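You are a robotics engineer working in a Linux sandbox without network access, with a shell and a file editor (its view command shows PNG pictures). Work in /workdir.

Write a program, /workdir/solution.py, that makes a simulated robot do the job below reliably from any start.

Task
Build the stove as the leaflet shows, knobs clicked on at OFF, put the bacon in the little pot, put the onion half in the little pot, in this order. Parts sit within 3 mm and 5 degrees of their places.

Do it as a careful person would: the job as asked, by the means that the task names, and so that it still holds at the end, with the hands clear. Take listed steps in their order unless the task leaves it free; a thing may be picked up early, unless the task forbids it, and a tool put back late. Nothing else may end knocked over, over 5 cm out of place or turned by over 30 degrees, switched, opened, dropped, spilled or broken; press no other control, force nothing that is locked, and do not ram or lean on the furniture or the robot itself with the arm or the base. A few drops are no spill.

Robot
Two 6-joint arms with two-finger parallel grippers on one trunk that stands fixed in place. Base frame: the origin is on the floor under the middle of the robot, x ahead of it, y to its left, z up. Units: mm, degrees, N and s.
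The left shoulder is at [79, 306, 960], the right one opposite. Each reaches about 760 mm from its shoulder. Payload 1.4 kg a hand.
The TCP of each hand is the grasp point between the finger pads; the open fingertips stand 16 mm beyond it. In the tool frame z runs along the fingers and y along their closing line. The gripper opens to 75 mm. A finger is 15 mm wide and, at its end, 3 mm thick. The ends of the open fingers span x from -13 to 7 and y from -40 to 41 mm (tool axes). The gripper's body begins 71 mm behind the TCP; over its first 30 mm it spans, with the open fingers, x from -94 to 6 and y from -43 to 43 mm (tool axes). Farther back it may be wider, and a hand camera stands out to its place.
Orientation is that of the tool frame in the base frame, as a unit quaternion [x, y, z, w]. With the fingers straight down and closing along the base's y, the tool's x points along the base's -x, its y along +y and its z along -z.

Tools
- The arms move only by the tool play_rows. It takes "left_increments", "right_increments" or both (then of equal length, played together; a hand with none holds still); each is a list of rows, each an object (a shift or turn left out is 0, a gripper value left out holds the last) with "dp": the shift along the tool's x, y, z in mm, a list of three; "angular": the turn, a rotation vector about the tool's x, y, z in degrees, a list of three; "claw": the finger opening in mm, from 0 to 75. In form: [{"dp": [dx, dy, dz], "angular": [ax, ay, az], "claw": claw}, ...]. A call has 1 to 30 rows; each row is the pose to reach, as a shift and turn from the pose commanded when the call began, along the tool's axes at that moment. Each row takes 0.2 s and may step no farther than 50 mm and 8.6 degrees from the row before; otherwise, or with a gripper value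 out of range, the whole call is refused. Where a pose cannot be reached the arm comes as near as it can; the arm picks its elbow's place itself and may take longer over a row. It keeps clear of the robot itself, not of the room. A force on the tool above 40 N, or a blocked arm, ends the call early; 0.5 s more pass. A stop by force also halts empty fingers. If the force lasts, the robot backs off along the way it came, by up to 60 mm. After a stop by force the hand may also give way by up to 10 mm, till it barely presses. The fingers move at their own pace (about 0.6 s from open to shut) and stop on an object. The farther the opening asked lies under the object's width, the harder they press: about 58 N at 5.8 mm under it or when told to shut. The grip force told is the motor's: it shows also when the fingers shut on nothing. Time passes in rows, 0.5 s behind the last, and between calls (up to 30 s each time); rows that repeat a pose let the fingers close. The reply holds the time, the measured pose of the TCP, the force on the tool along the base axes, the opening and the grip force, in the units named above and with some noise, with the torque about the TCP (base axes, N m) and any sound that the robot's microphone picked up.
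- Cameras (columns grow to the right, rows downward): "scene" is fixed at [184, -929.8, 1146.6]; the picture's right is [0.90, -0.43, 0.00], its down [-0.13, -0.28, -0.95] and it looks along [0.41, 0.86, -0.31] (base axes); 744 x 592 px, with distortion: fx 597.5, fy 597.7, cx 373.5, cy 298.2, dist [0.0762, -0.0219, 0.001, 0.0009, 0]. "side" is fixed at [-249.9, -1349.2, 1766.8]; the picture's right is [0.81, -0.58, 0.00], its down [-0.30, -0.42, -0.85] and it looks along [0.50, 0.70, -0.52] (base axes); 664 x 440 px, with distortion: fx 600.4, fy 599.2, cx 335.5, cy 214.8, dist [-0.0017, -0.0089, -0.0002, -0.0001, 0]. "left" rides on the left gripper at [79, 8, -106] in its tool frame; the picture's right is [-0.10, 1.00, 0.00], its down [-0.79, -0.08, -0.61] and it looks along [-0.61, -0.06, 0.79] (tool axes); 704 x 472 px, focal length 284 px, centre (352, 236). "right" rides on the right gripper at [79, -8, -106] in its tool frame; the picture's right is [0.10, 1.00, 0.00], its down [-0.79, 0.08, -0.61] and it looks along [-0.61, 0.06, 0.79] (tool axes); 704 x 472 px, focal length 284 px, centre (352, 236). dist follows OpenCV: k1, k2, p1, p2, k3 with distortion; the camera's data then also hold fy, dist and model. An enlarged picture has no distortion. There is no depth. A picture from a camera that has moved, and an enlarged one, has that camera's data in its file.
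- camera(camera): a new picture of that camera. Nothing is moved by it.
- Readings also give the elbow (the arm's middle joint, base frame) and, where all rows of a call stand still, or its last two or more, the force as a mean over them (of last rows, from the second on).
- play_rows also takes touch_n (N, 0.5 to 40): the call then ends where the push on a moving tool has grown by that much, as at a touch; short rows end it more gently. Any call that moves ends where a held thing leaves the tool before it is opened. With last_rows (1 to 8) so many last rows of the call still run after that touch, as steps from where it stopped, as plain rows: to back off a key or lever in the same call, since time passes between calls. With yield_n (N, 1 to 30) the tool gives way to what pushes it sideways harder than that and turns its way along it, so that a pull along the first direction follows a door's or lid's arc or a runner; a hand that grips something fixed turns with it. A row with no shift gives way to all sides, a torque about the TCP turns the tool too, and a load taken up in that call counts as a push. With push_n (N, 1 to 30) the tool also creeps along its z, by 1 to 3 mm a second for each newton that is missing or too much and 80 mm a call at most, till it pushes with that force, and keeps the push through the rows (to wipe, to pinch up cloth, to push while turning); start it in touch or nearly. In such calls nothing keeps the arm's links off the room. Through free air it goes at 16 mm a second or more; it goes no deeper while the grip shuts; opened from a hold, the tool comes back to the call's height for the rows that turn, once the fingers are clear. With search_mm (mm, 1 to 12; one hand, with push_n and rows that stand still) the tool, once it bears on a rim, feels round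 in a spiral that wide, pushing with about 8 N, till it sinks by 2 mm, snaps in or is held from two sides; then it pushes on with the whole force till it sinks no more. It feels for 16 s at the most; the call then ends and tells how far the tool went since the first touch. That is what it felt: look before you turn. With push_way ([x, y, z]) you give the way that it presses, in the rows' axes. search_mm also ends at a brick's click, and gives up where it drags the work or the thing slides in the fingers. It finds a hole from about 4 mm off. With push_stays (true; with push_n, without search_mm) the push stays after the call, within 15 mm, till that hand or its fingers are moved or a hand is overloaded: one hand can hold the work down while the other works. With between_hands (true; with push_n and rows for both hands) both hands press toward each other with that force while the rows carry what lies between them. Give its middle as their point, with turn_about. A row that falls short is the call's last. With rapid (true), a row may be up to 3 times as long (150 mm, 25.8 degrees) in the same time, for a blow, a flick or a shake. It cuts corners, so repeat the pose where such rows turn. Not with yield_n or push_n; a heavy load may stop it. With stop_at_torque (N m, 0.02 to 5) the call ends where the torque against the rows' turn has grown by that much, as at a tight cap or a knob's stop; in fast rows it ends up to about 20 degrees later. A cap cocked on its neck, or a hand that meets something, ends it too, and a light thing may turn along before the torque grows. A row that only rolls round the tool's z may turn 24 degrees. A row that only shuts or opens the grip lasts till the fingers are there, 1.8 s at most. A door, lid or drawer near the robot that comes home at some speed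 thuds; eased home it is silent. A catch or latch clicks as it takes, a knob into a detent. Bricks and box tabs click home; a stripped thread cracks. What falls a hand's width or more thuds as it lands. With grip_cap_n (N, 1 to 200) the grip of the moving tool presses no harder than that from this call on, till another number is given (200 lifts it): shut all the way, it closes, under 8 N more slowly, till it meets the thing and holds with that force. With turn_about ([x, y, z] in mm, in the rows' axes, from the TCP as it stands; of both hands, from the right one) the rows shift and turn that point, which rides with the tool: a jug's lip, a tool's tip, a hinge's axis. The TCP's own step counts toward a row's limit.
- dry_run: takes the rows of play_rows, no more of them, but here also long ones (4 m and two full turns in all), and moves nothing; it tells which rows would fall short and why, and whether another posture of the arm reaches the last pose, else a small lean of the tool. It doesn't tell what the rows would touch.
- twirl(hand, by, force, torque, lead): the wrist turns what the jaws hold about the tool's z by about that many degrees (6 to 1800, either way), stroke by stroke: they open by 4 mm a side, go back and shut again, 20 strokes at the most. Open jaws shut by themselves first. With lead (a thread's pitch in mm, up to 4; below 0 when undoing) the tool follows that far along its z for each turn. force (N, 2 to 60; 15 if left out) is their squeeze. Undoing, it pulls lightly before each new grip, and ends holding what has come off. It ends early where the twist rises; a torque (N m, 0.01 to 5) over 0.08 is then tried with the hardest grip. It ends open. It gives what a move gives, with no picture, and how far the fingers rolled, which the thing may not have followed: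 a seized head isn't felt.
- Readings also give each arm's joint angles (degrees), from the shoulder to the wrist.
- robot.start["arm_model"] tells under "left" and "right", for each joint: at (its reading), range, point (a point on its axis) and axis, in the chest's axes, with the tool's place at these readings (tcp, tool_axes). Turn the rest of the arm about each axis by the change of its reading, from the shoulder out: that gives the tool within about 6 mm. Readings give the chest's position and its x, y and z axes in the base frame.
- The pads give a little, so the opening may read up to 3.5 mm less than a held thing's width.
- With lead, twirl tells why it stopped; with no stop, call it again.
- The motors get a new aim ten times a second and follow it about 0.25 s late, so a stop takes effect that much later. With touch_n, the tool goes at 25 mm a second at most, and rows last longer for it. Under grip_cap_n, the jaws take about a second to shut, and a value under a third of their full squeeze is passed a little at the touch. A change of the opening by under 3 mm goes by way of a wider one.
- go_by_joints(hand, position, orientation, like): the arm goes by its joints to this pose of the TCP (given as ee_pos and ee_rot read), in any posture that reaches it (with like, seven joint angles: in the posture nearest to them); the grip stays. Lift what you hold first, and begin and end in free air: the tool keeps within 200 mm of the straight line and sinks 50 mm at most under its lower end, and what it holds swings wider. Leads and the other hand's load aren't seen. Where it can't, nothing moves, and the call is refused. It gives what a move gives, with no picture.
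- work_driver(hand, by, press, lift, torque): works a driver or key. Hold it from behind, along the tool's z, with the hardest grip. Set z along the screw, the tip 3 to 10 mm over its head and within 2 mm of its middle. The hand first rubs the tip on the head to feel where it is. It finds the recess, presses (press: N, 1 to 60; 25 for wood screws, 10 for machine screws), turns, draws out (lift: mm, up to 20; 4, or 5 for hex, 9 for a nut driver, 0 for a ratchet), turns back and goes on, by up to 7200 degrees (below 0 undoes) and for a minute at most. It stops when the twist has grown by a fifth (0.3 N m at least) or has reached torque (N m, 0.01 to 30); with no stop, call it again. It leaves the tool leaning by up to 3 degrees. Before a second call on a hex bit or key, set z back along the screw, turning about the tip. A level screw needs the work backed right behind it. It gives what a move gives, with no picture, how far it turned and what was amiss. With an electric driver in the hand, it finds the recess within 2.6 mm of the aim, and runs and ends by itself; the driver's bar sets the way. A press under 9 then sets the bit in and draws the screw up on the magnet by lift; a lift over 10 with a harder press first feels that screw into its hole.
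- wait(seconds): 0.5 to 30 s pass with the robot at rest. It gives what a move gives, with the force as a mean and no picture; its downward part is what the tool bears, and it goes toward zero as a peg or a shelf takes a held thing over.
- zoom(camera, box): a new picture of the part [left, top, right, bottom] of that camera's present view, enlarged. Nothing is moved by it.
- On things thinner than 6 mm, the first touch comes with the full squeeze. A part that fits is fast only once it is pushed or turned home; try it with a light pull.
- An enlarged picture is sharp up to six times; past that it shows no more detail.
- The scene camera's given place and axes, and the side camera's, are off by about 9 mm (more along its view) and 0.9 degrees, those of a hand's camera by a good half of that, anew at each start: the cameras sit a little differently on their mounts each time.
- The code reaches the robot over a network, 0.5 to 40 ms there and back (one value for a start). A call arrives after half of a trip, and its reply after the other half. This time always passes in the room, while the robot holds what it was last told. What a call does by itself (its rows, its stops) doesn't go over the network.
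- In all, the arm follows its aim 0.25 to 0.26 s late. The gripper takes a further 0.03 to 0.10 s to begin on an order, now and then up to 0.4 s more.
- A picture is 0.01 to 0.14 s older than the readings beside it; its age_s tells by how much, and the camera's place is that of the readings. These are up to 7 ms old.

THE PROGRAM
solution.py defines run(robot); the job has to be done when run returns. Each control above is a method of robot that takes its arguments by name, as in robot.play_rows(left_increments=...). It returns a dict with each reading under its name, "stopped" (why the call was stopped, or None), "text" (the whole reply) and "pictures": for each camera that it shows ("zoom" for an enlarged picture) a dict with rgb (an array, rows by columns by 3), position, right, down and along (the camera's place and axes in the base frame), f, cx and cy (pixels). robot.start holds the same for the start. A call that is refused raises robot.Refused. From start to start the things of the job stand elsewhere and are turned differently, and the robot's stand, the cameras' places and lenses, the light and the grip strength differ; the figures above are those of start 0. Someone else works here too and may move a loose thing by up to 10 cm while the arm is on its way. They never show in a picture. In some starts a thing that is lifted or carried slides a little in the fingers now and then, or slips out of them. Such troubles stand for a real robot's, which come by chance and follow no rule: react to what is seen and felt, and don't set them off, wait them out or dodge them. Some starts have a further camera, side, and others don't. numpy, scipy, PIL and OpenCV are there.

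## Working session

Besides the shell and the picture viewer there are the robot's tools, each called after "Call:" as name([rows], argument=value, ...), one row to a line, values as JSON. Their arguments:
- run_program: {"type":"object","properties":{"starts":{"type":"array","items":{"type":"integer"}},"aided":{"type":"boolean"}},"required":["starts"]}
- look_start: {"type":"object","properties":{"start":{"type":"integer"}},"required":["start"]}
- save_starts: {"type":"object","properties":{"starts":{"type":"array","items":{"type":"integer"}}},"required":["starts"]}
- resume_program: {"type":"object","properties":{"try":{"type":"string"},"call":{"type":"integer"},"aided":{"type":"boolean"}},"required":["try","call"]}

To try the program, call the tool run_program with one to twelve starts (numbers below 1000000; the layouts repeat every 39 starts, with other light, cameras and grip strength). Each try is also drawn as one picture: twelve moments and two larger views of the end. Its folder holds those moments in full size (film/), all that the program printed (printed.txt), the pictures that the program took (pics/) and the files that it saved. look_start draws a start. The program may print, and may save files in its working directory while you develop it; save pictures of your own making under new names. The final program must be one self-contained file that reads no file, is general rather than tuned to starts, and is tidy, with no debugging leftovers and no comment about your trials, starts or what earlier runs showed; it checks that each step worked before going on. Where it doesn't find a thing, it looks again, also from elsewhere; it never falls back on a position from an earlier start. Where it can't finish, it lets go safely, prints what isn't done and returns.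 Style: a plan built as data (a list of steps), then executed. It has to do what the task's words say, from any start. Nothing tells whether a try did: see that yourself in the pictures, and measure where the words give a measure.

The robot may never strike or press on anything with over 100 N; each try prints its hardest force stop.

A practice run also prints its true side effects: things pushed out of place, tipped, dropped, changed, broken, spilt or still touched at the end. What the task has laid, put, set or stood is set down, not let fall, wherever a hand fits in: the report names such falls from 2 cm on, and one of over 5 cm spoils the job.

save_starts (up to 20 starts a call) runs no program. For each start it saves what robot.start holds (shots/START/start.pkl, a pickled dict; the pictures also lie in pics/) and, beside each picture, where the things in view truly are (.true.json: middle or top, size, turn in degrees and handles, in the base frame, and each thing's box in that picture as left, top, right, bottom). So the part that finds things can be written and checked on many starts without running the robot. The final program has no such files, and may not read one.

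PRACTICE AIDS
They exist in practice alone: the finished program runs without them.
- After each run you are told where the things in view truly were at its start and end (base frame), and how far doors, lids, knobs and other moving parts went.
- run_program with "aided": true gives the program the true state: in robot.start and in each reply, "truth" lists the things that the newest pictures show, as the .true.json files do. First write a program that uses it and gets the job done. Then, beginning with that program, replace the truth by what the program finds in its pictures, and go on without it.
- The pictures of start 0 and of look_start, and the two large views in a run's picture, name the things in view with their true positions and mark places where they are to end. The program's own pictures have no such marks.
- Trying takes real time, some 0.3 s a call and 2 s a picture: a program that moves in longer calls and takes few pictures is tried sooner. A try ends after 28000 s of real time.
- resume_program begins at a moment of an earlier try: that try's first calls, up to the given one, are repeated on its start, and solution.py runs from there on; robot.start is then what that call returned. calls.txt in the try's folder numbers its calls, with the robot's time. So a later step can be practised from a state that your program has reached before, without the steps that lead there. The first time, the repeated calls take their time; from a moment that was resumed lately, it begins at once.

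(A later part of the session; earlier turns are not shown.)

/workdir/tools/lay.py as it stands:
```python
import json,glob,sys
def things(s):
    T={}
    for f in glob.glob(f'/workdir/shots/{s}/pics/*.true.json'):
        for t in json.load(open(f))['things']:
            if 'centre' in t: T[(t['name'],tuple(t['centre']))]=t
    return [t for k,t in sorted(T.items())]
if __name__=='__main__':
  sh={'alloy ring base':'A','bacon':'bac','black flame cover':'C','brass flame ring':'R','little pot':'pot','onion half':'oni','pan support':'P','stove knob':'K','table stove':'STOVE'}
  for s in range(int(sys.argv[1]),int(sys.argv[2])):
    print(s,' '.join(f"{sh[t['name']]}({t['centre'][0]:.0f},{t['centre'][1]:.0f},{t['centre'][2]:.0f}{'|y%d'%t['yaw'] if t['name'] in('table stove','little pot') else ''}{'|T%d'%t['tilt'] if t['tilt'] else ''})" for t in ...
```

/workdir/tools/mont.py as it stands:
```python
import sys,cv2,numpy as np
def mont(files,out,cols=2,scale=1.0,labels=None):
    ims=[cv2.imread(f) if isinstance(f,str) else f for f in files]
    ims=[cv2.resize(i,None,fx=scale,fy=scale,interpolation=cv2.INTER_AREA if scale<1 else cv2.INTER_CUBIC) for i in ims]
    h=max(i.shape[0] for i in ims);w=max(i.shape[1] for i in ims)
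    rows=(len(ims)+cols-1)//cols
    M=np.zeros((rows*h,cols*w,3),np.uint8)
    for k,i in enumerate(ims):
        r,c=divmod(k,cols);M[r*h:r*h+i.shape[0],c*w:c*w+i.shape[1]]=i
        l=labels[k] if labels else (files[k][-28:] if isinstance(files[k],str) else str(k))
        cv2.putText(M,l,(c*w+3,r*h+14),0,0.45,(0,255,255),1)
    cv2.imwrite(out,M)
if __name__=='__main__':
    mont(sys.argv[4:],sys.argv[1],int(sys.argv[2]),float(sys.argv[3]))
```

View /workdir/view/a.png

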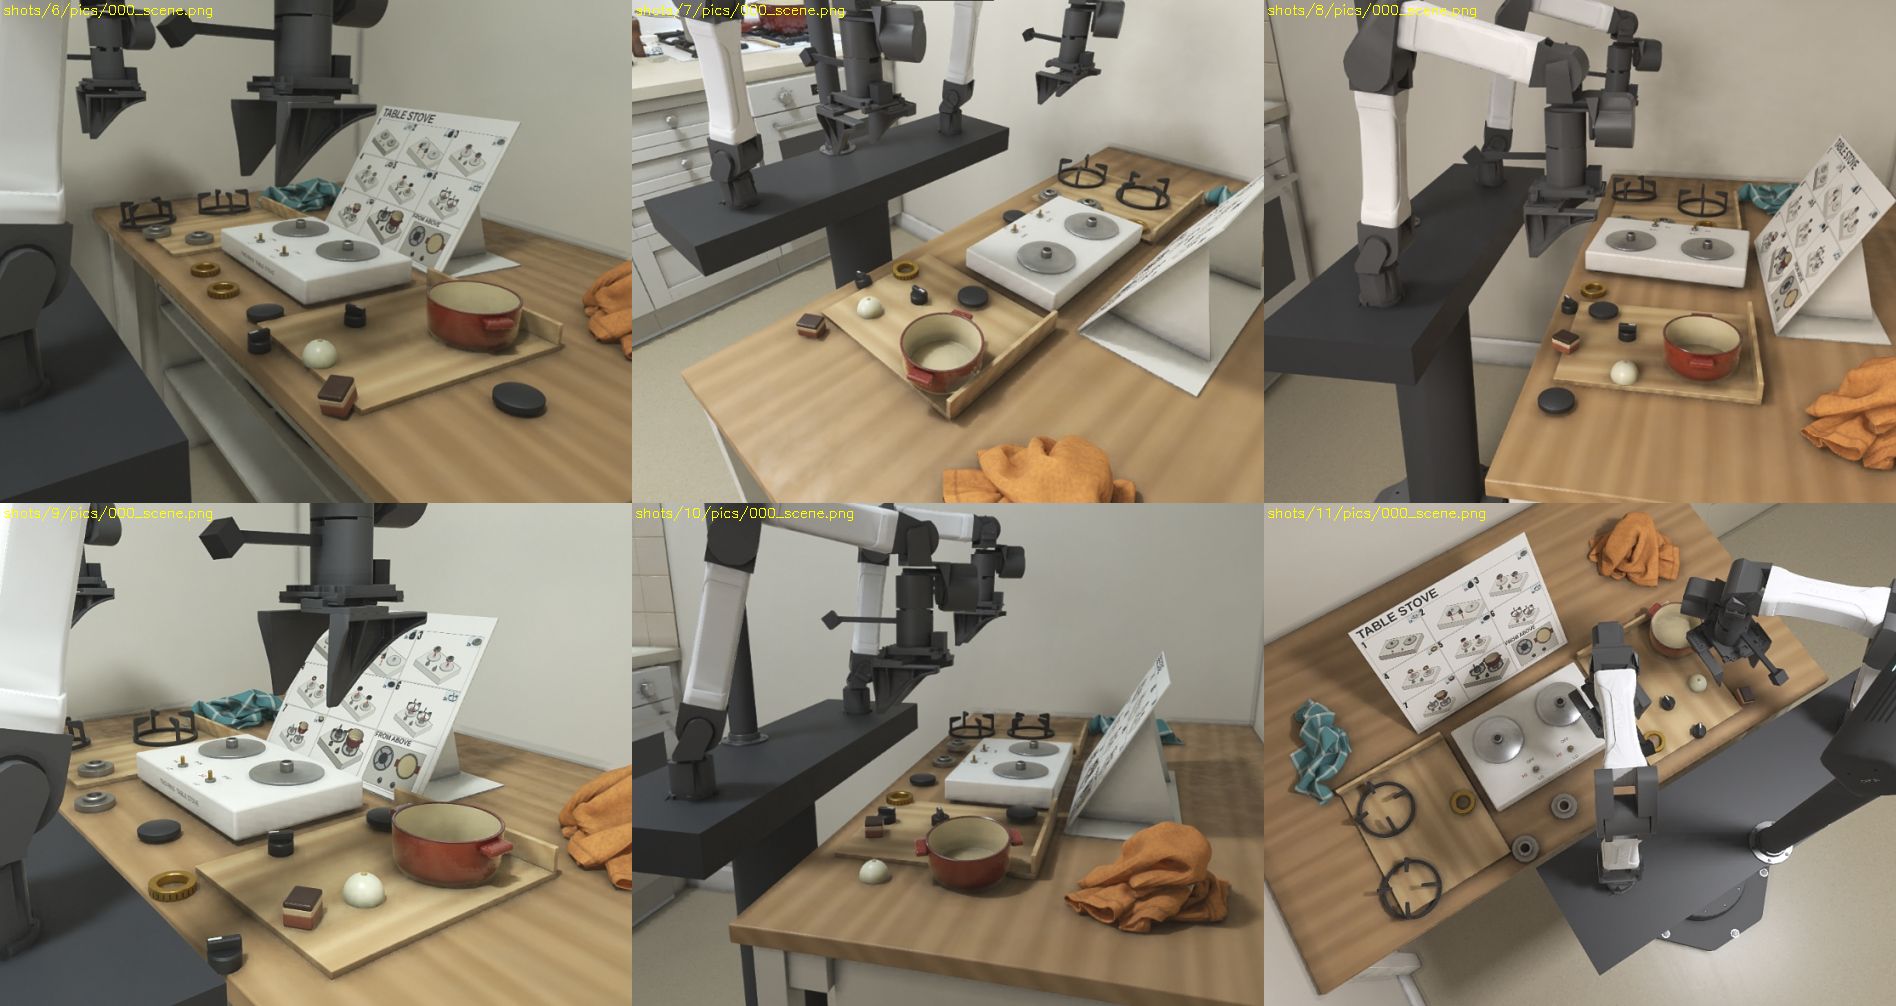

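View /workdir/view/b.png

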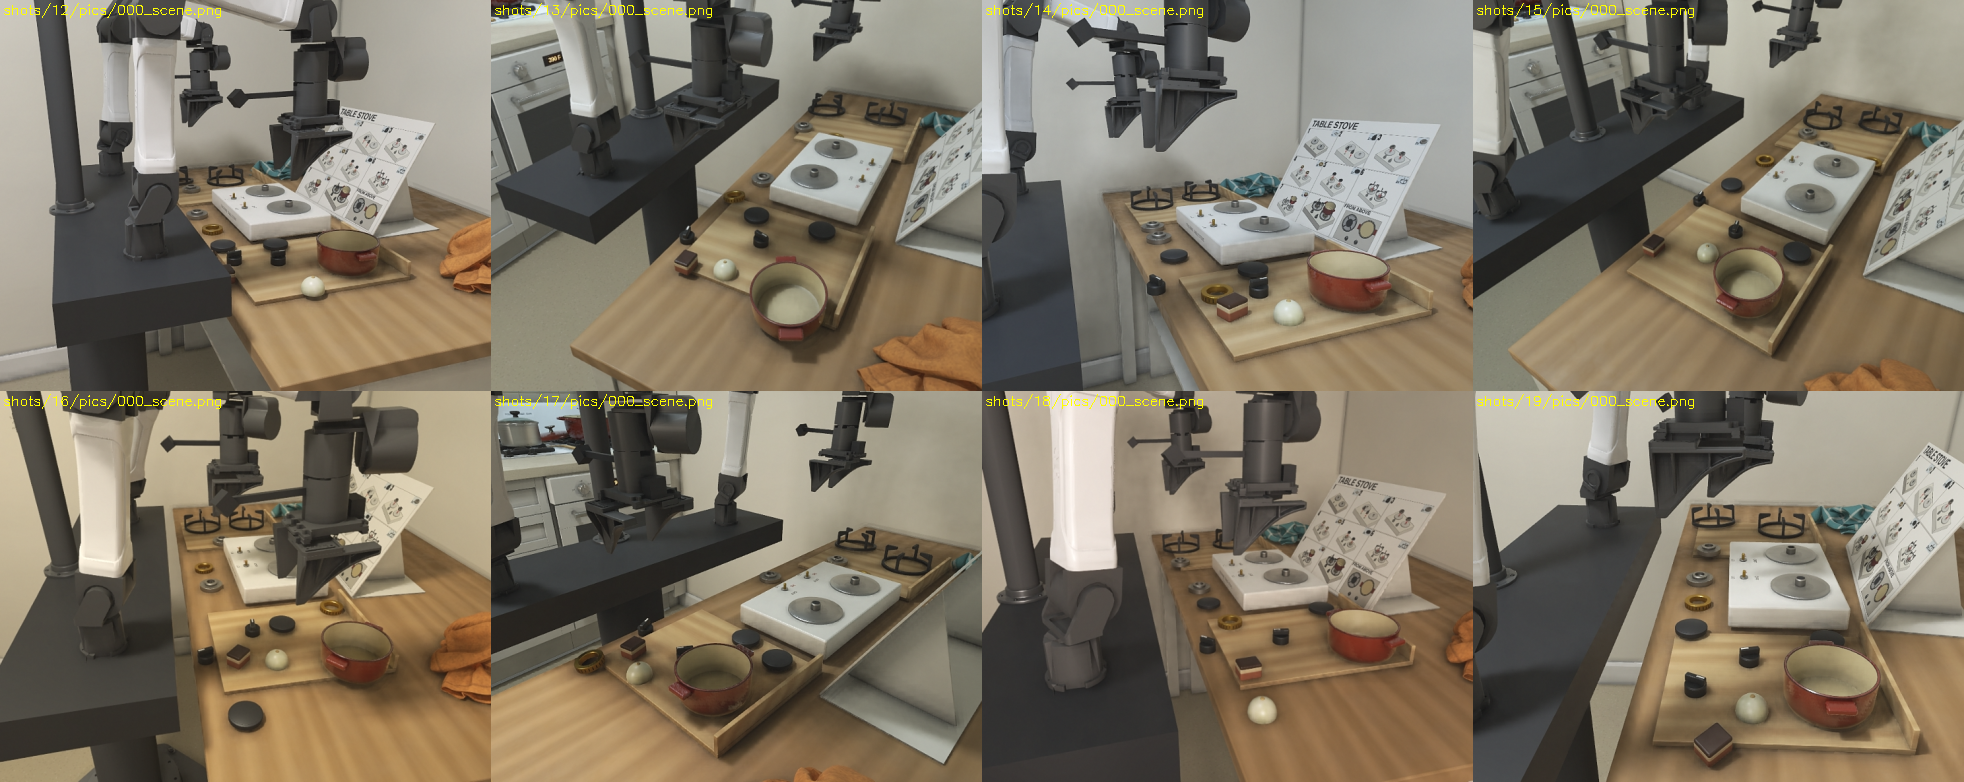

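Call:
run_program(starts=[0], aided=true)

```text
start 0: the program ran to its end; ended at 0 s after 3 calls; force stops 0; side effects: none; picture: runs/002_start0/film.png
truly, at the start (base frame, mm): table stove middle [632.0, 75.0, 775.0], turned -88.0 degrees; alloy ring base middle [485.0, 305.0, 758.0], turned -90.0 degrees; brass flame ring middle [456.0, 82.0, 746.0], turned -32.0 degrees; black flame cover middle [498.0, -145.0, 756.0], turned 89.0 degrees; pan support middle [478.0, 448.0, 774.0], turned -69.0 degrees; alloy ring base middle [466.0, 210.0, 749.0], turned 96.0 degrees; brass flame ring middle [465.0, -63.0, 746.0], turned 143.0 degrees; black flame cover middle [605.0, -153.0, 756.0], turned 65.0 degrees; pan support middle [670.0, 448.0, 774.0], turned -45.0 degrees; little pot middle [693.0, -379.0, 776.0], turned 139.0 degrees; stove knob middle [449.0, -246.0, 762.0], turned 13.0 degrees; stove knob middle [525.0, -262.0, 762.0], turned 9.0 degrees; bacon middle [417.0, -318.0, 758.0], turned 14.0 degrees; little pot top [693.0, -375.0, 752.0], turned -41.0 degrees; onion half middle [541.0, -363.0, 763.0], turned -166.0 degrees; stove grate board middle [600.0, 390.0, 759.0], turned -90.0 degrees
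truly, at the end (base frame, mm): table stove middle [632.0, 75.0, 775.0], turned -88.0 degrees; alloy ring base middle [485.0, 305.0, 758.0], turned -90.0 degrees; brass flame ring middle [456.0, 82.0, 746.0], turned -32.0 degrees; black flame cover middle [498.0, -145.0, 756.0], turned 89.0 degrees; pan support middle [478.0, 448.0, 774.0], turned -69.0 degrees; alloy ring base middle [466.0, 210.0, 749.0], turned 96.0 degrees; brass flame ring middle [465.0, -63.0, 746.0], turned 143.0 degrees; black flame cover middle [605.0, -153.0, 756.0], turned 65.0 degrees; pan support middle [670.0, 448.0, 774.0], turned -45.0 degrees; little pot middle [693.0, -379.0, 776.0], turned 139.0 degrees; stove knob middle [449.0, -246.0, 762.0], turned 13.0 degrees; stove knob middle [525.0, -262.0, 762.0], turned 9.0 degrees; bacon middle [417.0, -318.0, 758.0], turned 14.0 degrees; little pot top [693.0, -375.0, 752.0], turned -41.0 degrees; onion half middle [541.0, -363.0, 763.0], turned -166.0 degrees; stove grate board middle [600.0, 390.0, 759.0], turned -90.0 degrees
t_ee_pos', 'right_ee_rot', 'right_wrist_force', 'right_wrist_torque', 'right_width', 'right_finger_force', 'right_joint angles', 'right_elbow', 'chest position', 'chest axes', 'truth', 'pictures', 'arm_model']
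[{'name': 'table stove', 'centre': [632.0, 75.0, 775.0], 'size': [330.0, 210.0, 71.0], 'yaw': -88.0, 'tilt': 0, 'foot_top_z': [740.0, 811.0]}, {'name': 'alloy ring base', 'centre': [485.0, 305.0, 758.0], 'size': [57.0, 57.0, 18.0], 'yaw': -90.0, 'tilt': 0, 'foot_top_z': [749.0, 767.0]}, {'name': 'brass flame ring', 'centre': [456.0, 82.0, 746.0], 'size': [51.0, 51.0, 12.0], 'yaw': -32.0, 'tilt': 0, 'foot_top_z': [740.0, 752.0]}, {'name': 'black flame cover', 'centre': [498.0, -145.0, 756.0], 'size': [56.0, 56.0, 14.0], 'yaw': 89.0, 'tilt': 0, 'foot_top_z': [749.0, 763.0]}, {'name': 'pan support', 'centre': [478.0, 448.0, 774.0], 'size': [125.0, 125.0, 50.0], 'yaw': -69.0, 'tilt': 0, 'foot_top_z': [749.0, 799.0]}, {'name': 'alloy ring base', 'centre': [466.0, 210.0, 749.0], 'size': [57.0, 57.0, 18.0], 'yaw': 96.0, 'tilt': 0, 'foot_top_z': [740.0, 758.0]}, {'name': 'brass flame ring', 'centre': [465.0, -63.0, 746.0], 'size': [51.0, 51.0, 12.0], 'yaw': 143.0, 'tilt': 0, 'foot_top_z': [740.0, 752.0]}, {'name': 'black flame cover', 'centre': [605.0, -153.0, 756.0], 'size': [56.0, 56.0, 14.0], 'yaw': 65.0, 'tilt': 0, 'foot_top_z': [749.0, 763.0]}, {'name': 'pan support', 'centre': [670.0, 448.0, 774.0], 'size': [125.0, 125.0, 50.0], 'yaw': -45.0, 'tilt': 0, 'foot_top_z': [749.0, 799.0]}, {'name': 'little pot', 'centre': [693.0, -379.0, 776.0], 'size': [156.0, 122.0, 56.0], 'yaw': 139.0, 'tilt': 10, 'foot_top_z': [731.0, 821.0]}, {'name': 'stove knob', 'centre': [449.0, -246.0, 762.0], 'size': [32.0, 32.0, 27.0], 'yaw': 13.0, 'tilt': 0, 'foot_top_z': [749.0, 776.0]}, {'name': 'stove knob', 'centre': [525.0, -262.0, 762.0], 'size': [32.0, 32.0, 27.0], 'yaw': 9.0, 'tilt': 0, 'foot_top_z': [749.0, 776.0]}, {'name': 'bacon', 'centre': [417.0, -318.0, 758.0], 'size': [38.0, 30.0, 27.0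], 'yaw': 14.0, 'tilt': 14, 'foot_top_z': [740.0, 776.0]}, {'name': 'little pot', 'top': [693.0, -375.0, 752.0], 'size': [80.0, 80.0], 'yaw': -41.0}, {'name': 'onion half', 'centre': [541.0, -363.0, 763.0], 'size': [44.0, 44.0, 28.0], 'yaw': -166.0, 'tilt': 0, 'foot_top_z': [749.0, 777.0]}, {'name': 'stove grate board', 'centre': [600.0, 390.0, 759.0], 'size': [260.0, 320.0, 39.0], 'yaw': -90.0, 'tilt': 0, 'foot_top_z': [740.0, 779.0]}]
4.94 times; it has an f, cx and cy of its own
```

```bash
cd /workdir; ls -R runs | head -40; cat runs/002_start0/calls.txt; cat runs/002_start0/pics/*zoom*.json | head -c 1500
```

```text
runs:
002_start0

runs/002_start0:
calls.txt
film
film.png
pics
printed.txt
solution.py

runs/002_start0/film:
00_0s.png
01_0s.png
02_0s.png
03_0s.png
04_0s.png
05_0s.png
06_0s.png
07_0s.png
08_0s.png
09_0s.png
10_0s.png
11_0s.png

runs/002_start0/pics:
000_left.json
000_left.png
000_right.json
000_right.png
000_scene.json
000_scene.png
000_side.json
000_side.png
001_zoom.json
001_zoom.png
002_zoom.json
002_zoom.png
003_zoom.json
003_zoom.png
1 0.1 s zoom
2 0.1 s zoom
3 0.2 s zoom
{"position": [184.0, -929.8, 1146.6], "right": [0.9036, -0.4284, 0.0], "down": [-0.1333, -0.2811, -0.9504], "along": [0.4071, 0.8588, -0.3111], "f": 2948.9, "cx": -222.9, "cy": 679.1, "age_s": 0.04}{"position": [184.0, -929.8, 1146.6], "right": [0.9036, -0.4284, 0.0], "down": [-0.1333, -0.2811, -0.9504], "along": [0.4071, 0.8588, -0.3111], "f": 2793.3, "cx": 16.4, "cy": 356.7, "age_s": 0.033}{"position": [184.0, -929.8, 1146.6], "right": [0.9036, -0.4284, 0.0], "down": [-0.1333, -0.2811, -0.9504], "along": [0.4071, 0.8588, -0.3111], "f": 2343.9, "cx": 405.3, "cy": 268.3, "age_s": 0.017}
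```

```bash
cd /workdir; python3 tools/mont.py view/a.png 2 1.3 runs/002_start0/pics/00{1,2,3}_zoom.png
```

```text
(no output)
```

View /workdir/view/a.png

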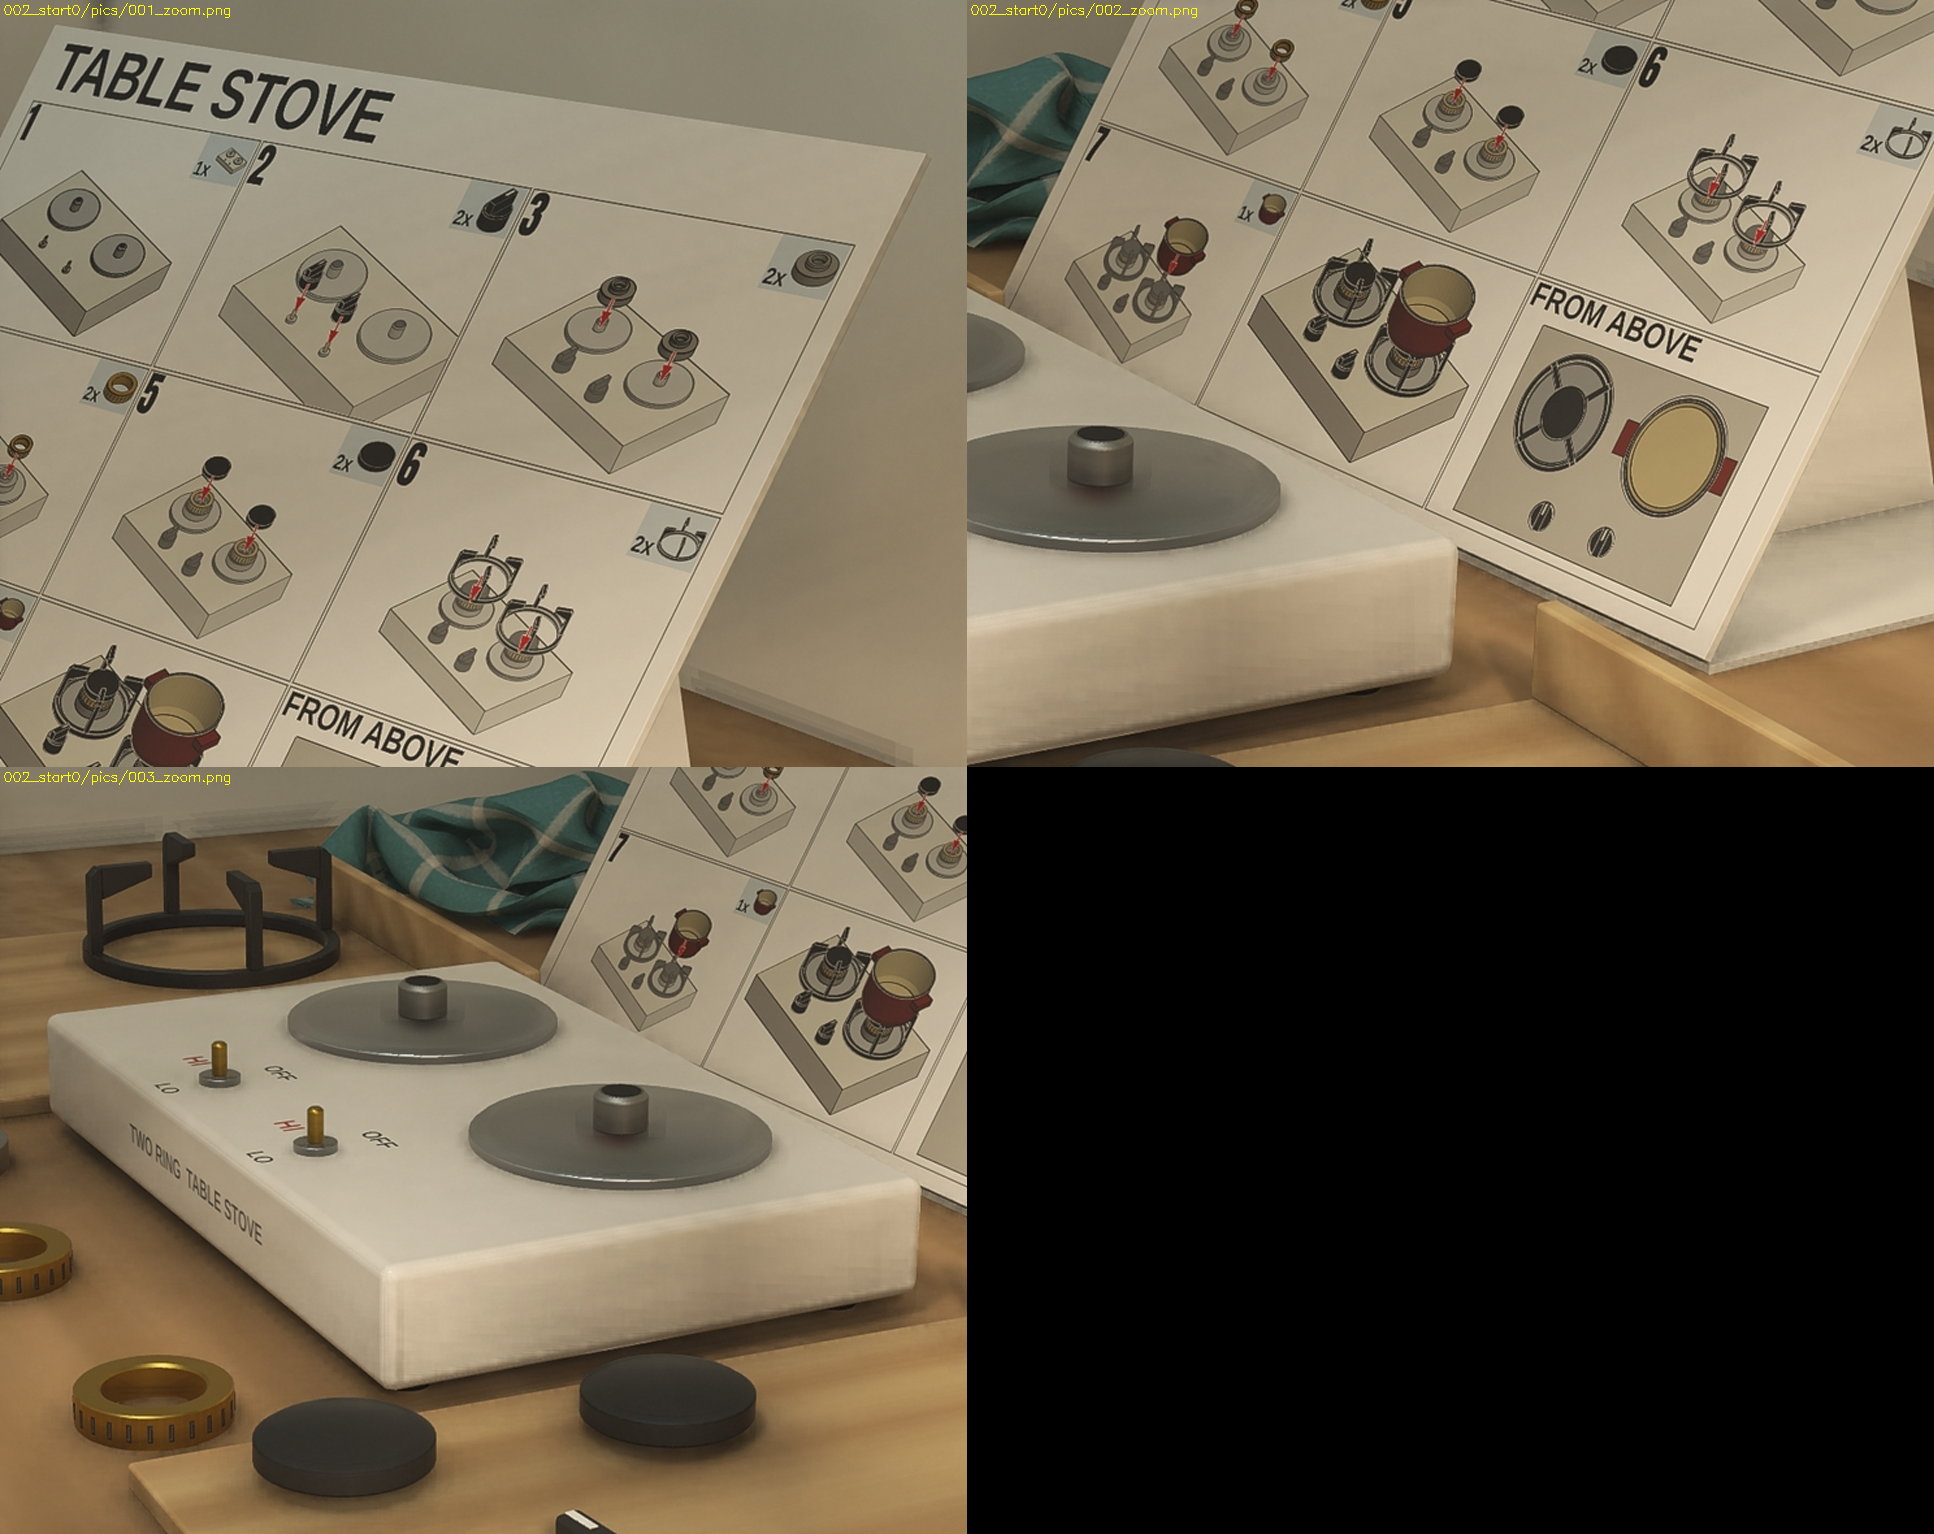

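```bash
cd /workdir
python3 - <<'E'
import pickle,numpy as np
from scipy.spatial.transform import Rotation as R
np.set_printoptions(precision=2,suppress=True,linewidth=200)
for s in range(20):
    d=pickle.load(open(f'shots/{s}/start.pkl','rb'))
    o=f'{s} '
    for h in('left','right'):
        p=d['pictures'][h]; Rt=R.from_quat(d[h+'_ee_rot']).as_matrix()
        o+=f"{h} {p['rgb'].shape[:2]} f{p['f']} {p['cx']} {p['cy']} {p.get('dist')} {Rt.T@(p['position']-np.array(d[h+'_ee_pos']))} {Rt.T@p['along']} {np.array(d[h+'_ee_pos']).round()} "
    p=d['pictures']['scene']
    print(o,'\n    scene',p['position'],p['f'],p['rgb'].shape,'side' in d['pictures'] and d['pictures']['side']['position'],d['chest position'])
E
cat > solution.py <<'E'
import numpy as np, os, time, pickle
from scipy.spatial.transform import Rotation as Rot
np.set_printoptions(precision=2,suppress=True,linewidth=200)
def tool_rot(az,tilt):
    return (Rot.from_euler('z',az,degrees=True)*Rot.from_euler('y',180-tilt,degrees=True)).as_matrix()
def run(robot):
    print(os.getcwd(), os.listdir('.'), os.path.exists('/workdir/tools'))
    st=robot.start; h='left'
    cmd=[np.array(st[h+'_ee_pos']),Rot.from_quat(st[h+'_ee_rot']).as_matrix()]
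    def go(p,R,claw=None,hold=0):
        p=np.array(p,float)
        dp=cmd[1].T@(p-cmd[0]); rv=np.degrees(Rot.from_matrix(cmd[1].T@R).as_rotvec())
        n=int(max(1,np.ceil(np.linalg.norm(dp)/40),np.ceil(np.linalg.norm(rv)/8)))
        rows=[dict(dp=list(dp*min(1,k/n)),angular=list(rv*min(1,k/n))) for k in range(1,n+1+hold)]
        if claw is not None: rows[0]['claw']=claw
        t=time.time()
        r=robot.play_rows(left_increments=rows)
        cmd[:]=[p,R]
        Rm=Rot.from_quat(r[h+'_ee_rot']).as_matrix()
        print('go',p,'err',np.array(r[h+'_ee_pos'])-p,np.degrees(Rot.from_matrix(Rm@R.T).as_rotvec()),'F',r[h+'_wrist_force'],'q',r[h+'_joint angles'],'t',r['clock'],list(r.get('pictures',{})),round(time.time()-t,2))
        return r
    r=go([400,300,980],tool_rot(0,0)); print(r['text']); print(list(r))
    t=time.time(); r=robot.camera(camera='left'); print(r['text'],list(r),time.time()-t)
    r=go([480,150,900],tool_rot(-20,0)); robot.camera(camera='left')
    r=go([560,120,860],tool_rot(-20,25)); robot.camera(camera='left')
    robot.zoom(camera='left',box=[250,170,450,304])
    p=np.array([560,120,860.])
    for d in [[1,0,0]]*4+[[-1,0,0]]*6+[[0,1,0]]*4+[[0,-1,0]]*6+[[0,0,1]]*6+[[0,0,-1]]*6:
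        p=p+np.array(d)*1.5; go(p,tool_rot(-20,25))
    r=robot.wait(seconds=2); print(r['text'])
    r=go([640,150,870],tool_rot(-15,42)); robot.camera(camera='left')
    print(robot.dry_run(left_increments=[dict(dp=[0,0,20]),dict(dp=[0,0,50]),dict(dp=[0,0,100])])['text'])
    r=go([466,210,800],tool_rot(-15,10)); robot.camera(camera='left')
    robot.zoom(camera='left',box=[250,120,450,254])
    r=go([466,210,900],tool_rot(-15,10),claw=0,hold=4); r=robot.camera(camera='left')
    robot.zoom(camera='left',box=[250,170,450,304])
    print(r['truth'][:3])
    pickle.dump(1,open('test.pkl','wb'))
E
```

```text
0 left (472, 704) f283.8 352.0 236.0 None [  80.37    7.81 -106.1 ] [-0.61 -0.06  0.79] [304. 392. 981.] right (472, 704) f283.8 352.0 236.0 None [  79.17   -8.25 -106.45] [-0.61  0.06  0.79] [ 286. -271.  980.]  
    scene [ 184.  -929.8 1146.6] 597.5 (592, 744, 3) [ -249.9 -1349.2  1766.8] [-0.0, -0.1, 959.9]
1 left (472, 704) f283.8 352.0 236.0 None [  78.83    8.37 -106.16] [-0.61 -0.06  0.79] [296. 404. 980.] right (472, 704) f283.8 352.0 236.0 None [  80.26   -7.21 -106.56] [-0.61  0.06  0.79] [ 291. -266.  979.]  
    scene [ 719.  -755.6 1224.9] 613.6 (592, 744, 3) [ 107.4 -811.7 1820.3] [-0.0, -0.1, 960.0]
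2 left (472, 704) f283.8 352.0 236.0 None [  80.25    7.34 -106.29] [-0.61 -0.06  0.79] [291. 413. 971.] right (472, 704) f283.8 352.0 236.0 None [  78.97   -8.26 -106.33] [-0.61  0.06  0.79] [ 306. -248. 1020.]  
    scene [ 193.4 -815.9 1166.1] 658.3 (592, 744, 3) [ 838.3  700.4 1541.3] [0.0, -0.1, 960.1]
3 left (472, 704) f283.8 352.0 236.0 None [  78.88    8.16 -106.77] [-0.61 -0.06  0.79] [331. 214. 979.] right (472, 704) f283.8 352.0 236.0 None [  80.05   -7.3  -106.41] [-0.61  0.06  0.79] [ 317. -107.  980.]  
    scene [  89.8 -600.3 1121.6] 780.6 (592, 744, 3) [ 683.2 -361.1 1559.1] [-0.0, 0.2, 959.9]
4 left (472, 704) f283.8 352.0 236.0 None [  79.54    8.49 -105.98] [-0.61 -0.06  0.79] [261. 461. 978.] right (472, 704) f283.8 352.0 236.0 None [  79.75   -8.13 -106.46] [-0.61  0.06  0.79] [ 306. -128.  980.]  
    scene [ 804.5 -972.2 1452.4] 780.6 (592, 744, 3) [ -83.9 -916.5 2144.1] [0.0, 0.0, 959.9]
5 left (472, 704) f283.8 352.0 236.0 None [  78.83    8.24 -106.24] [-0.61 -0.06  0.79] [ 256.   88. 1009.] right (472, 704) f283.8 352.0 236.0 None [  79.63   -7.49 -106.43] [-0.61  0.06  0.79] [ 311. -120.  980.]  
    scene [ 194.9 -702.2 1140.8] 746.6 (592, 744, 3) [ 812.6  709.4 1752. ] [0.2, 0.2, 959.9]
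6 left (472, 704) f283.8 352.0 236.0 None [  79.46    8.56 -106.55] [-0.61 -0.06  0.79] [287. 426. 978.] right (472, 704) f283.8 352.0 236.0 None [  79.96   -7.74 -106.44] [-0.61  0.06  0.79] [ 318. -232. 1005.]  
    scene [  40.7 -793.1 1116.7] 719.8 (592, 744, 3) [ 559.8 -709.2 1495.4] [0.1, 0.1, 960.0]
7 left (472, 704) f283.8 352.0 236.0 None [  80.53    7.38 -106.4 ] [-0.61 -0.06  0.79] [293. 415. 976.] right (472, 704) f283.8 352.0 236.0 None [  79.21   -8.11 -106.22] [-0.61  0.06  0.79] [ 286. -171. 1010.]  
    scene [ 945.5 -627.1 1295.7] 549.9 (592, 744, 3) [ -727.3 -1428.4  2091.8] [-0.1, 0.0, 960.0]
8 left (472, 704) f283.8 352.0 236.0 None [  80.27    6.99 -106.38] [-0.61 -0.06  0.79] [298. 401. 979.] right (472, 704) f283.8 352.0 236.0 None [  78.77   -7.65 -106.59] [-0.61  0.06  0.79] [ 318. -300.  981.]  
    scene [  531.  -1171.9  1340.8] 780.6 (592, 744, 3) [ 112.3 -898.5 1781.2] [-0.2, -0.0, 960.1]
9 left (472, 704) f283.8 352.0 236.0 None [  80.36    8.43 -105.97] [-0.61 -0.06  0.79] [294. 406. 979.] right (472, 704) f283.8 352.0 236.0 None [  79.41   -8.21 -106.49] [-0.61  0.06  0.79] [ 353. -236.  980.]  
    scene [   5.4 -739.8 1089.1] 780.6 (592, 744, 3) [ 745.9  581.1 1709.2] [0.0, 0.1, 960.1]
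10 left (472, 704) f283.8 352.0 236.0 None [  79.3     8.03 -106.38] [-0.61 -0.06  0.79] [ 274.  448. 1019.] right (472, 704) f283.8 352.0 236.0 None [  80.63   -7.73 -105.81] [-0.61  0.06  0.79] [ 305. -131.  980.]  
    scene [  686.9 -1096.6  1174.1] 780.6 (592, 744, 3) [-288.1 -836.8 2228.1] [0.1, 0.0, 960.0]
11 left (472, 704) f283.8 352.0 236.0 None [  79.25    8.89 -106.28] [-0.61 -0.06  0.79] [297. 154. 980.] right (472, 704) f283.8 352.0 236.0 None [  80.47   -8.   -106.3 ] [-0.61  0.06  0.79] [ 257.  -86. 1013.]  
    scene [ -34.2  439.5 2208.8] 780.6 (592, 744, 3) [ 768.2 -361.  1539.1] [-0.2, 0.1, 960.0]
12 left (472, 704) f283.8 352.0 236.0 None [  80.01    8.44 -106.4 ] [-0.61 -0.06  0.79] [295. 408. 977.] right (472, 704) f283.8 352.0 236.0 None [  79.65   -8.16 -106.59] [-0.61  0.06  0.79] [ 310. -288.  979.]  
    scene [  -44.1 -1100.2  1181.8] 780.6 (592, 744, 3) [ 851.6 -737.  1713.5] [-0.0, 0.1, 960.0]
13 left (472, 704) f283.8 352.0 236.0 None [  79.09    7.02 -106.34] [-0.61 -0.06  0.79] [313. 362. 980.] right (472, 704) f283.8 352.0 236.0 None [  79.33   -7.13 -106.46] [-0.61  0.06  0.79] [ 281. -276.  981.]  
    scene [ 680.3 -850.3 1306.8] 637.0 (592, 744, 3) [-467.2 -999.5 2104.3] [-0.2, 0.1, 960.0]
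14 left (472, 704) f283.8 352.0 236.0 None [  79.35    8.46 -106.31] [-0.61 -0.06  0.79] [299. 409. 981.] right (472, 704) f283.8 352.0 236.0 None [  79.78   -8.07 -106.15] [-0.61  0.06  0.79] [ 279. -183. 1011.]  
    scene [ 160.3 -760.9 1061.8] 646.5 (592, 744, 3) [ 111.8 -564.7 1962.5] [0.1, -0.1, 960.3]
15 left (472, 704) f283.8 352.0 236.0 None [  78.71    7.27 -106.38] [-0.61 -0.06  0.79] [243. 487. 977.] right (472, 704) f283.8 352.0 236.0 None [  79.25   -7.03 -106.48] [-0.61  0.06  0.79] [ 264.  -71. 1011.]  
    scene [ 735.3 -550.3 1312. ] 572.9 (592, 744, 3) [-146.2 -652.2 2297.4] [0.1, 0.1, 960.1]
16 left (472, 704) f283.8 352.0 236.0 None [  79.98    7.2  -106.66] [-0.61 -0.06  0.79] [272.   4. 983.] right (472, 704) f283.8 352.0 236.0 None [  78.95   -7.84 -106.14] [-0.61  0.06  0.79] [ 330. -371.  980.]  
    scene [ 168.5 -846.7 1233.2] 607.1 (592, 744, 3) [ -69.7  -35.3 2205. ] [0.2, -0.1, 960.1]
17 left (472, 704) f283.8 352.0 236.0 None [  80.07    6.79 -106.42] [-0.61 -0.06  0.79] [282. 434. 978.] right (472, 704) f283.8 352.0 236.0 None [  79.03   -7.89 -106.47] [-0.61  0.06  0.79] [ 293. -155.  980.]  
    scene [ 859.4 -496.5 1196. ] 616.4 (592, 744, 3) [-183.3 -913.6 2079.5] [-0.1, -0.0, 960.1]
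18 left (472, 704) f283.8 352.0 236.0 None [  79.12    8.59 -106.3 ] [-0.61 -0.06  0.79] [273. 448. 980.] right (472, 704) f283.8 352.0 236.0 None [  80.11   -7.9  -106.41] [-0.61  0.06  0.79] [ 290. -164.  980.]  
    scene [ 134.6 -774.5 1131.9] 635.5 (592, 744, 3) [ 896.6  393.9 1742.9] [-0.2, 0.0, 959.8]
19 left (472, 704) f283.8 352.0 236.0 None [  79.01    7.49 -106.43] [-0.61 -0.06  0.79] [295. 153. 980.] right (472, 704) f283.8 352.0 236.0 None [  79.35   -7.2  -106.53] [-0.61  0.06  0.79] [ 249. -107. 1028.]  
    scene [ 329.5 -685.2 1180.8] 723.9 (592, 744, 3) [  10.5  283.8 1830.8] [-0.0, -0.2, 960.1]
```

Call:
run_program(starts=[0], aided=true)

```text
start 0: the program ran to its end; ended at 36 s after 49 calls; force stops 0; side effects: none; picture: runs/003_start0/film.png
truly, at the start (base frame, mm): table stove middle [632.0, 75.0, 775.0], turned -88.0 degrees; alloy ring base middle [485.0, 305.0, 758.0], turned -90.0 degrees; brass flame ring middle [456.0, 82.0, 746.0], turned -32.0 degrees; black flame cover middle [498.0, -145.0, 756.0], turned 89.0 degrees; pan support middle [478.0, 448.0, 774.0], turned -69.0 degrees; alloy ring base middle [466.0, 210.0, 749.0], turned 96.0 degrees; brass flame ring middle [465.0, -63.0, 746.0], turned 143.0 degrees; black flame cover middle [605.0, -153.0, 756.0], turned 65.0 degrees; pan support middle [670.0, 448.0, 774.0], turned -45.0 degrees; little pot middle [693.0, -379.0, 776.0], turned 139.0 degrees; stove knob middle [449.0, -246.0, 762.0], turned 13.0 degrees; stove knob middle [525.0, -262.0, 762.0], turned 9.0 degrees; bacon middle [417.0, -318.0, 758.0], turned 14.0 degrees; little pot top [693.0, -375.0, 752.0], turned -41.0 degrees; onion half middle [541.0, -363.0, 763.0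], turned -166.0 degrees; stove grate board middle [600.0, 390.0, 759.0], turned -90.0 degrees
truly, at the end (base frame, mm): table stove middle [632.0, 75.0, 775.0], turned -88.0 degrees; alloy ring base middle [485.0, 305.0, 758.0], turned -90.0 degrees; brass flame ring middle [456.0, 82.0, 746.0], turned -32.0 degrees; black flame cover middle [498.0, -145.0, 756.0], turned 89.0 degrees; pan support middle [478.0, 448.0, 774.0], turned -69.0 degrees; alloy ring base middle [466.0, 210.0, 749.0], turned 96.0 degrees; brass flame ring middle [465.0, -63.0, 746.0], turned 143.0 degrees; black flame cover middle [605.0, -153.0, 756.0], turned 65.0 degrees; pan support middle [670.0, 448.0, 774.0], turned -45.0 degrees; little pot middle [693.0, -379.0, 776.0], turned 139.0 degrees; stove knob middle [449.0, -246.0, 762.0], turned 13.0 degrees; stove knob middle [525.0, -262.0, 762.0], turned 9.0 degrees; bacon middle [417.0, -318.0, 758.0], turned 14.0 degrees; little pot top [693.0, -375.0, 752.0], turned -41.0 degrees; onion half middle [541.0, -363.0, 763.0], turned -166.0 degrees; stove grate board middle [600.0, 390.0, 759.0], turned -90.0 degrees
.8] [0.66 2.03 0.  ] F [0.7, 0.2, -1.6] q [19.9, 50.0, 0.0, 63.2, 44.0, 89.8, -0.1] t 25.4 [] 0.54
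go [557.  117.  864.5] err [ -4.6   4.2 -14.1] [0.66 2.03 0.  ] F [0.0, 0.6, -1.4] q [19.9, 50.0, 0.0, 63.1, 44.0, 89.9, -0.1] t 26.1 [] 0.7
go [557. 117. 863.] err [ -4.7   4.2 -12.6] [0.66 2.03 0.  ] F [1.9, 0.1, -0.1] q [19.9, 49.9, 0.0, 63.2, 44.0, 89.9, -0.1] t 26.9 [] 1.31
go [557.  117.  861.5] err [ -4.6   4.1 -11. ] [0.66 2.03 0.  ] F [0.7, -0.4, -1.5] q [20.0, 49.9, 0.0, 63.1, 44.0, 89.9, -0.1] t 27.6 [] 0.61
go [557. 117. 860.] err [-4.6  3.8 -9.4] [0.66 2.03 0.  ] F [0.8, 0.2, -0.3] q [20.0, 49.9, 0.0, 63.2, 44.0, 89.9, -0.1] t 28.4 [] 0.61
clock: 30.9
left_ee_pos: [552.5, 120.6, 850.9]
left_ee_rot: [0.171, 0.965, -0.036, 0.196]
left_wrist_force: [1.0, -0.3, -1.3]
left_mean force: [1.3, -0.03, -0.72]
left_wrist_torque: [-0.01, 0.03, -0.03]
left_width: 75.0
left_finger_force: 0.0
left_joint angles: [20.0, 49.9, 0.0, 63.1, 44.0, 89.9, -0.1]
left_elbow: [268.6, 221.6, 1128.9]
right_ee_pos: [285.6, -271.1, 979.7]
right_ee_rot: [-0.002, 1.0, 0.006, -0.001]
right_wrist_force: [0.0, -0.1, 0.6]
right_mean force: [-0.06, 0.02, 0.1]
right_wrist_torque: [0.03, 0.0, 0.0]
right_width: 74.9
right_finger_force: 0.0
right_joint angles: [5.7, -0.1, 0.0, 104.8, 75.4, 89.3, 5.5]
right_elbow: [78.9, -298.3, 1224.5]
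chest position: [-0.0, -0.1, 959.9]
chest axes: [[1.0, 0.0, 0.0], [0.0, 1.0, 0.0], [0.0, 0.0, 1.0]]
go [640. 150. 870.] err [-4.5 -0.5  5.2] [0.09 0.92 0.34] F [-1.0, -0.1, 0.7] q [14.6, 49.9, 0.0, 64.1, 24.9, 89.8, 0.1] t 32.0 [] 1.01
left hand would fall short: row 3 (row 3: the arm is stretched; short by 3.0 mm and 0.0 degrees; no clear posture reaches the last pose from here; it does with the tool turned by [-4.0, -14.0, 0.0] degrees about the base axes)
go [466. 210. 800.] err [ -1.6  -1.9 -10. ] [0.32 0.47 0.25] F [3.9, -0.8, -1.4] q [12.9, 42.3, 0.0, 90.2, 38.2, 89.9, -1.8] t 33.9 [] 1.7
go [466. 210. 900.] err [ -3.2  -1.6 -11. ] [0.4  1.16 0.37] F [0.0, 0.4, -1.0] q [12.9, 34.9, 0.0, 78.7, 57.5, 89.9, -1.8] t 35.9 [] 1.57
[{'name': 'table stove', 'centre': [632.0, 75.0, 775.0], 'size': [330.0, 210.0, 71.0], 'yaw': -88.0, 'tilt': 0, 'foot_top_z': [740.0, 811.0]}, {'name': 'alloy ring base', 'centre': [485.0, 305.0, 758.0], 'size': [57.0, 57.0, 18.0], 'yaw': -90.0, 'tilt': 0, 'foot_top_z': [749.0, 767.0]}, {'name': 'brass flame ring', 'centre': [456.0, 82.0, 746.0], 'size': [51.0, 51.0, 12.0], 'yaw': -32.0, 'tilt': 0, 'foot_top_z': [740.0, 752.0]}]
```

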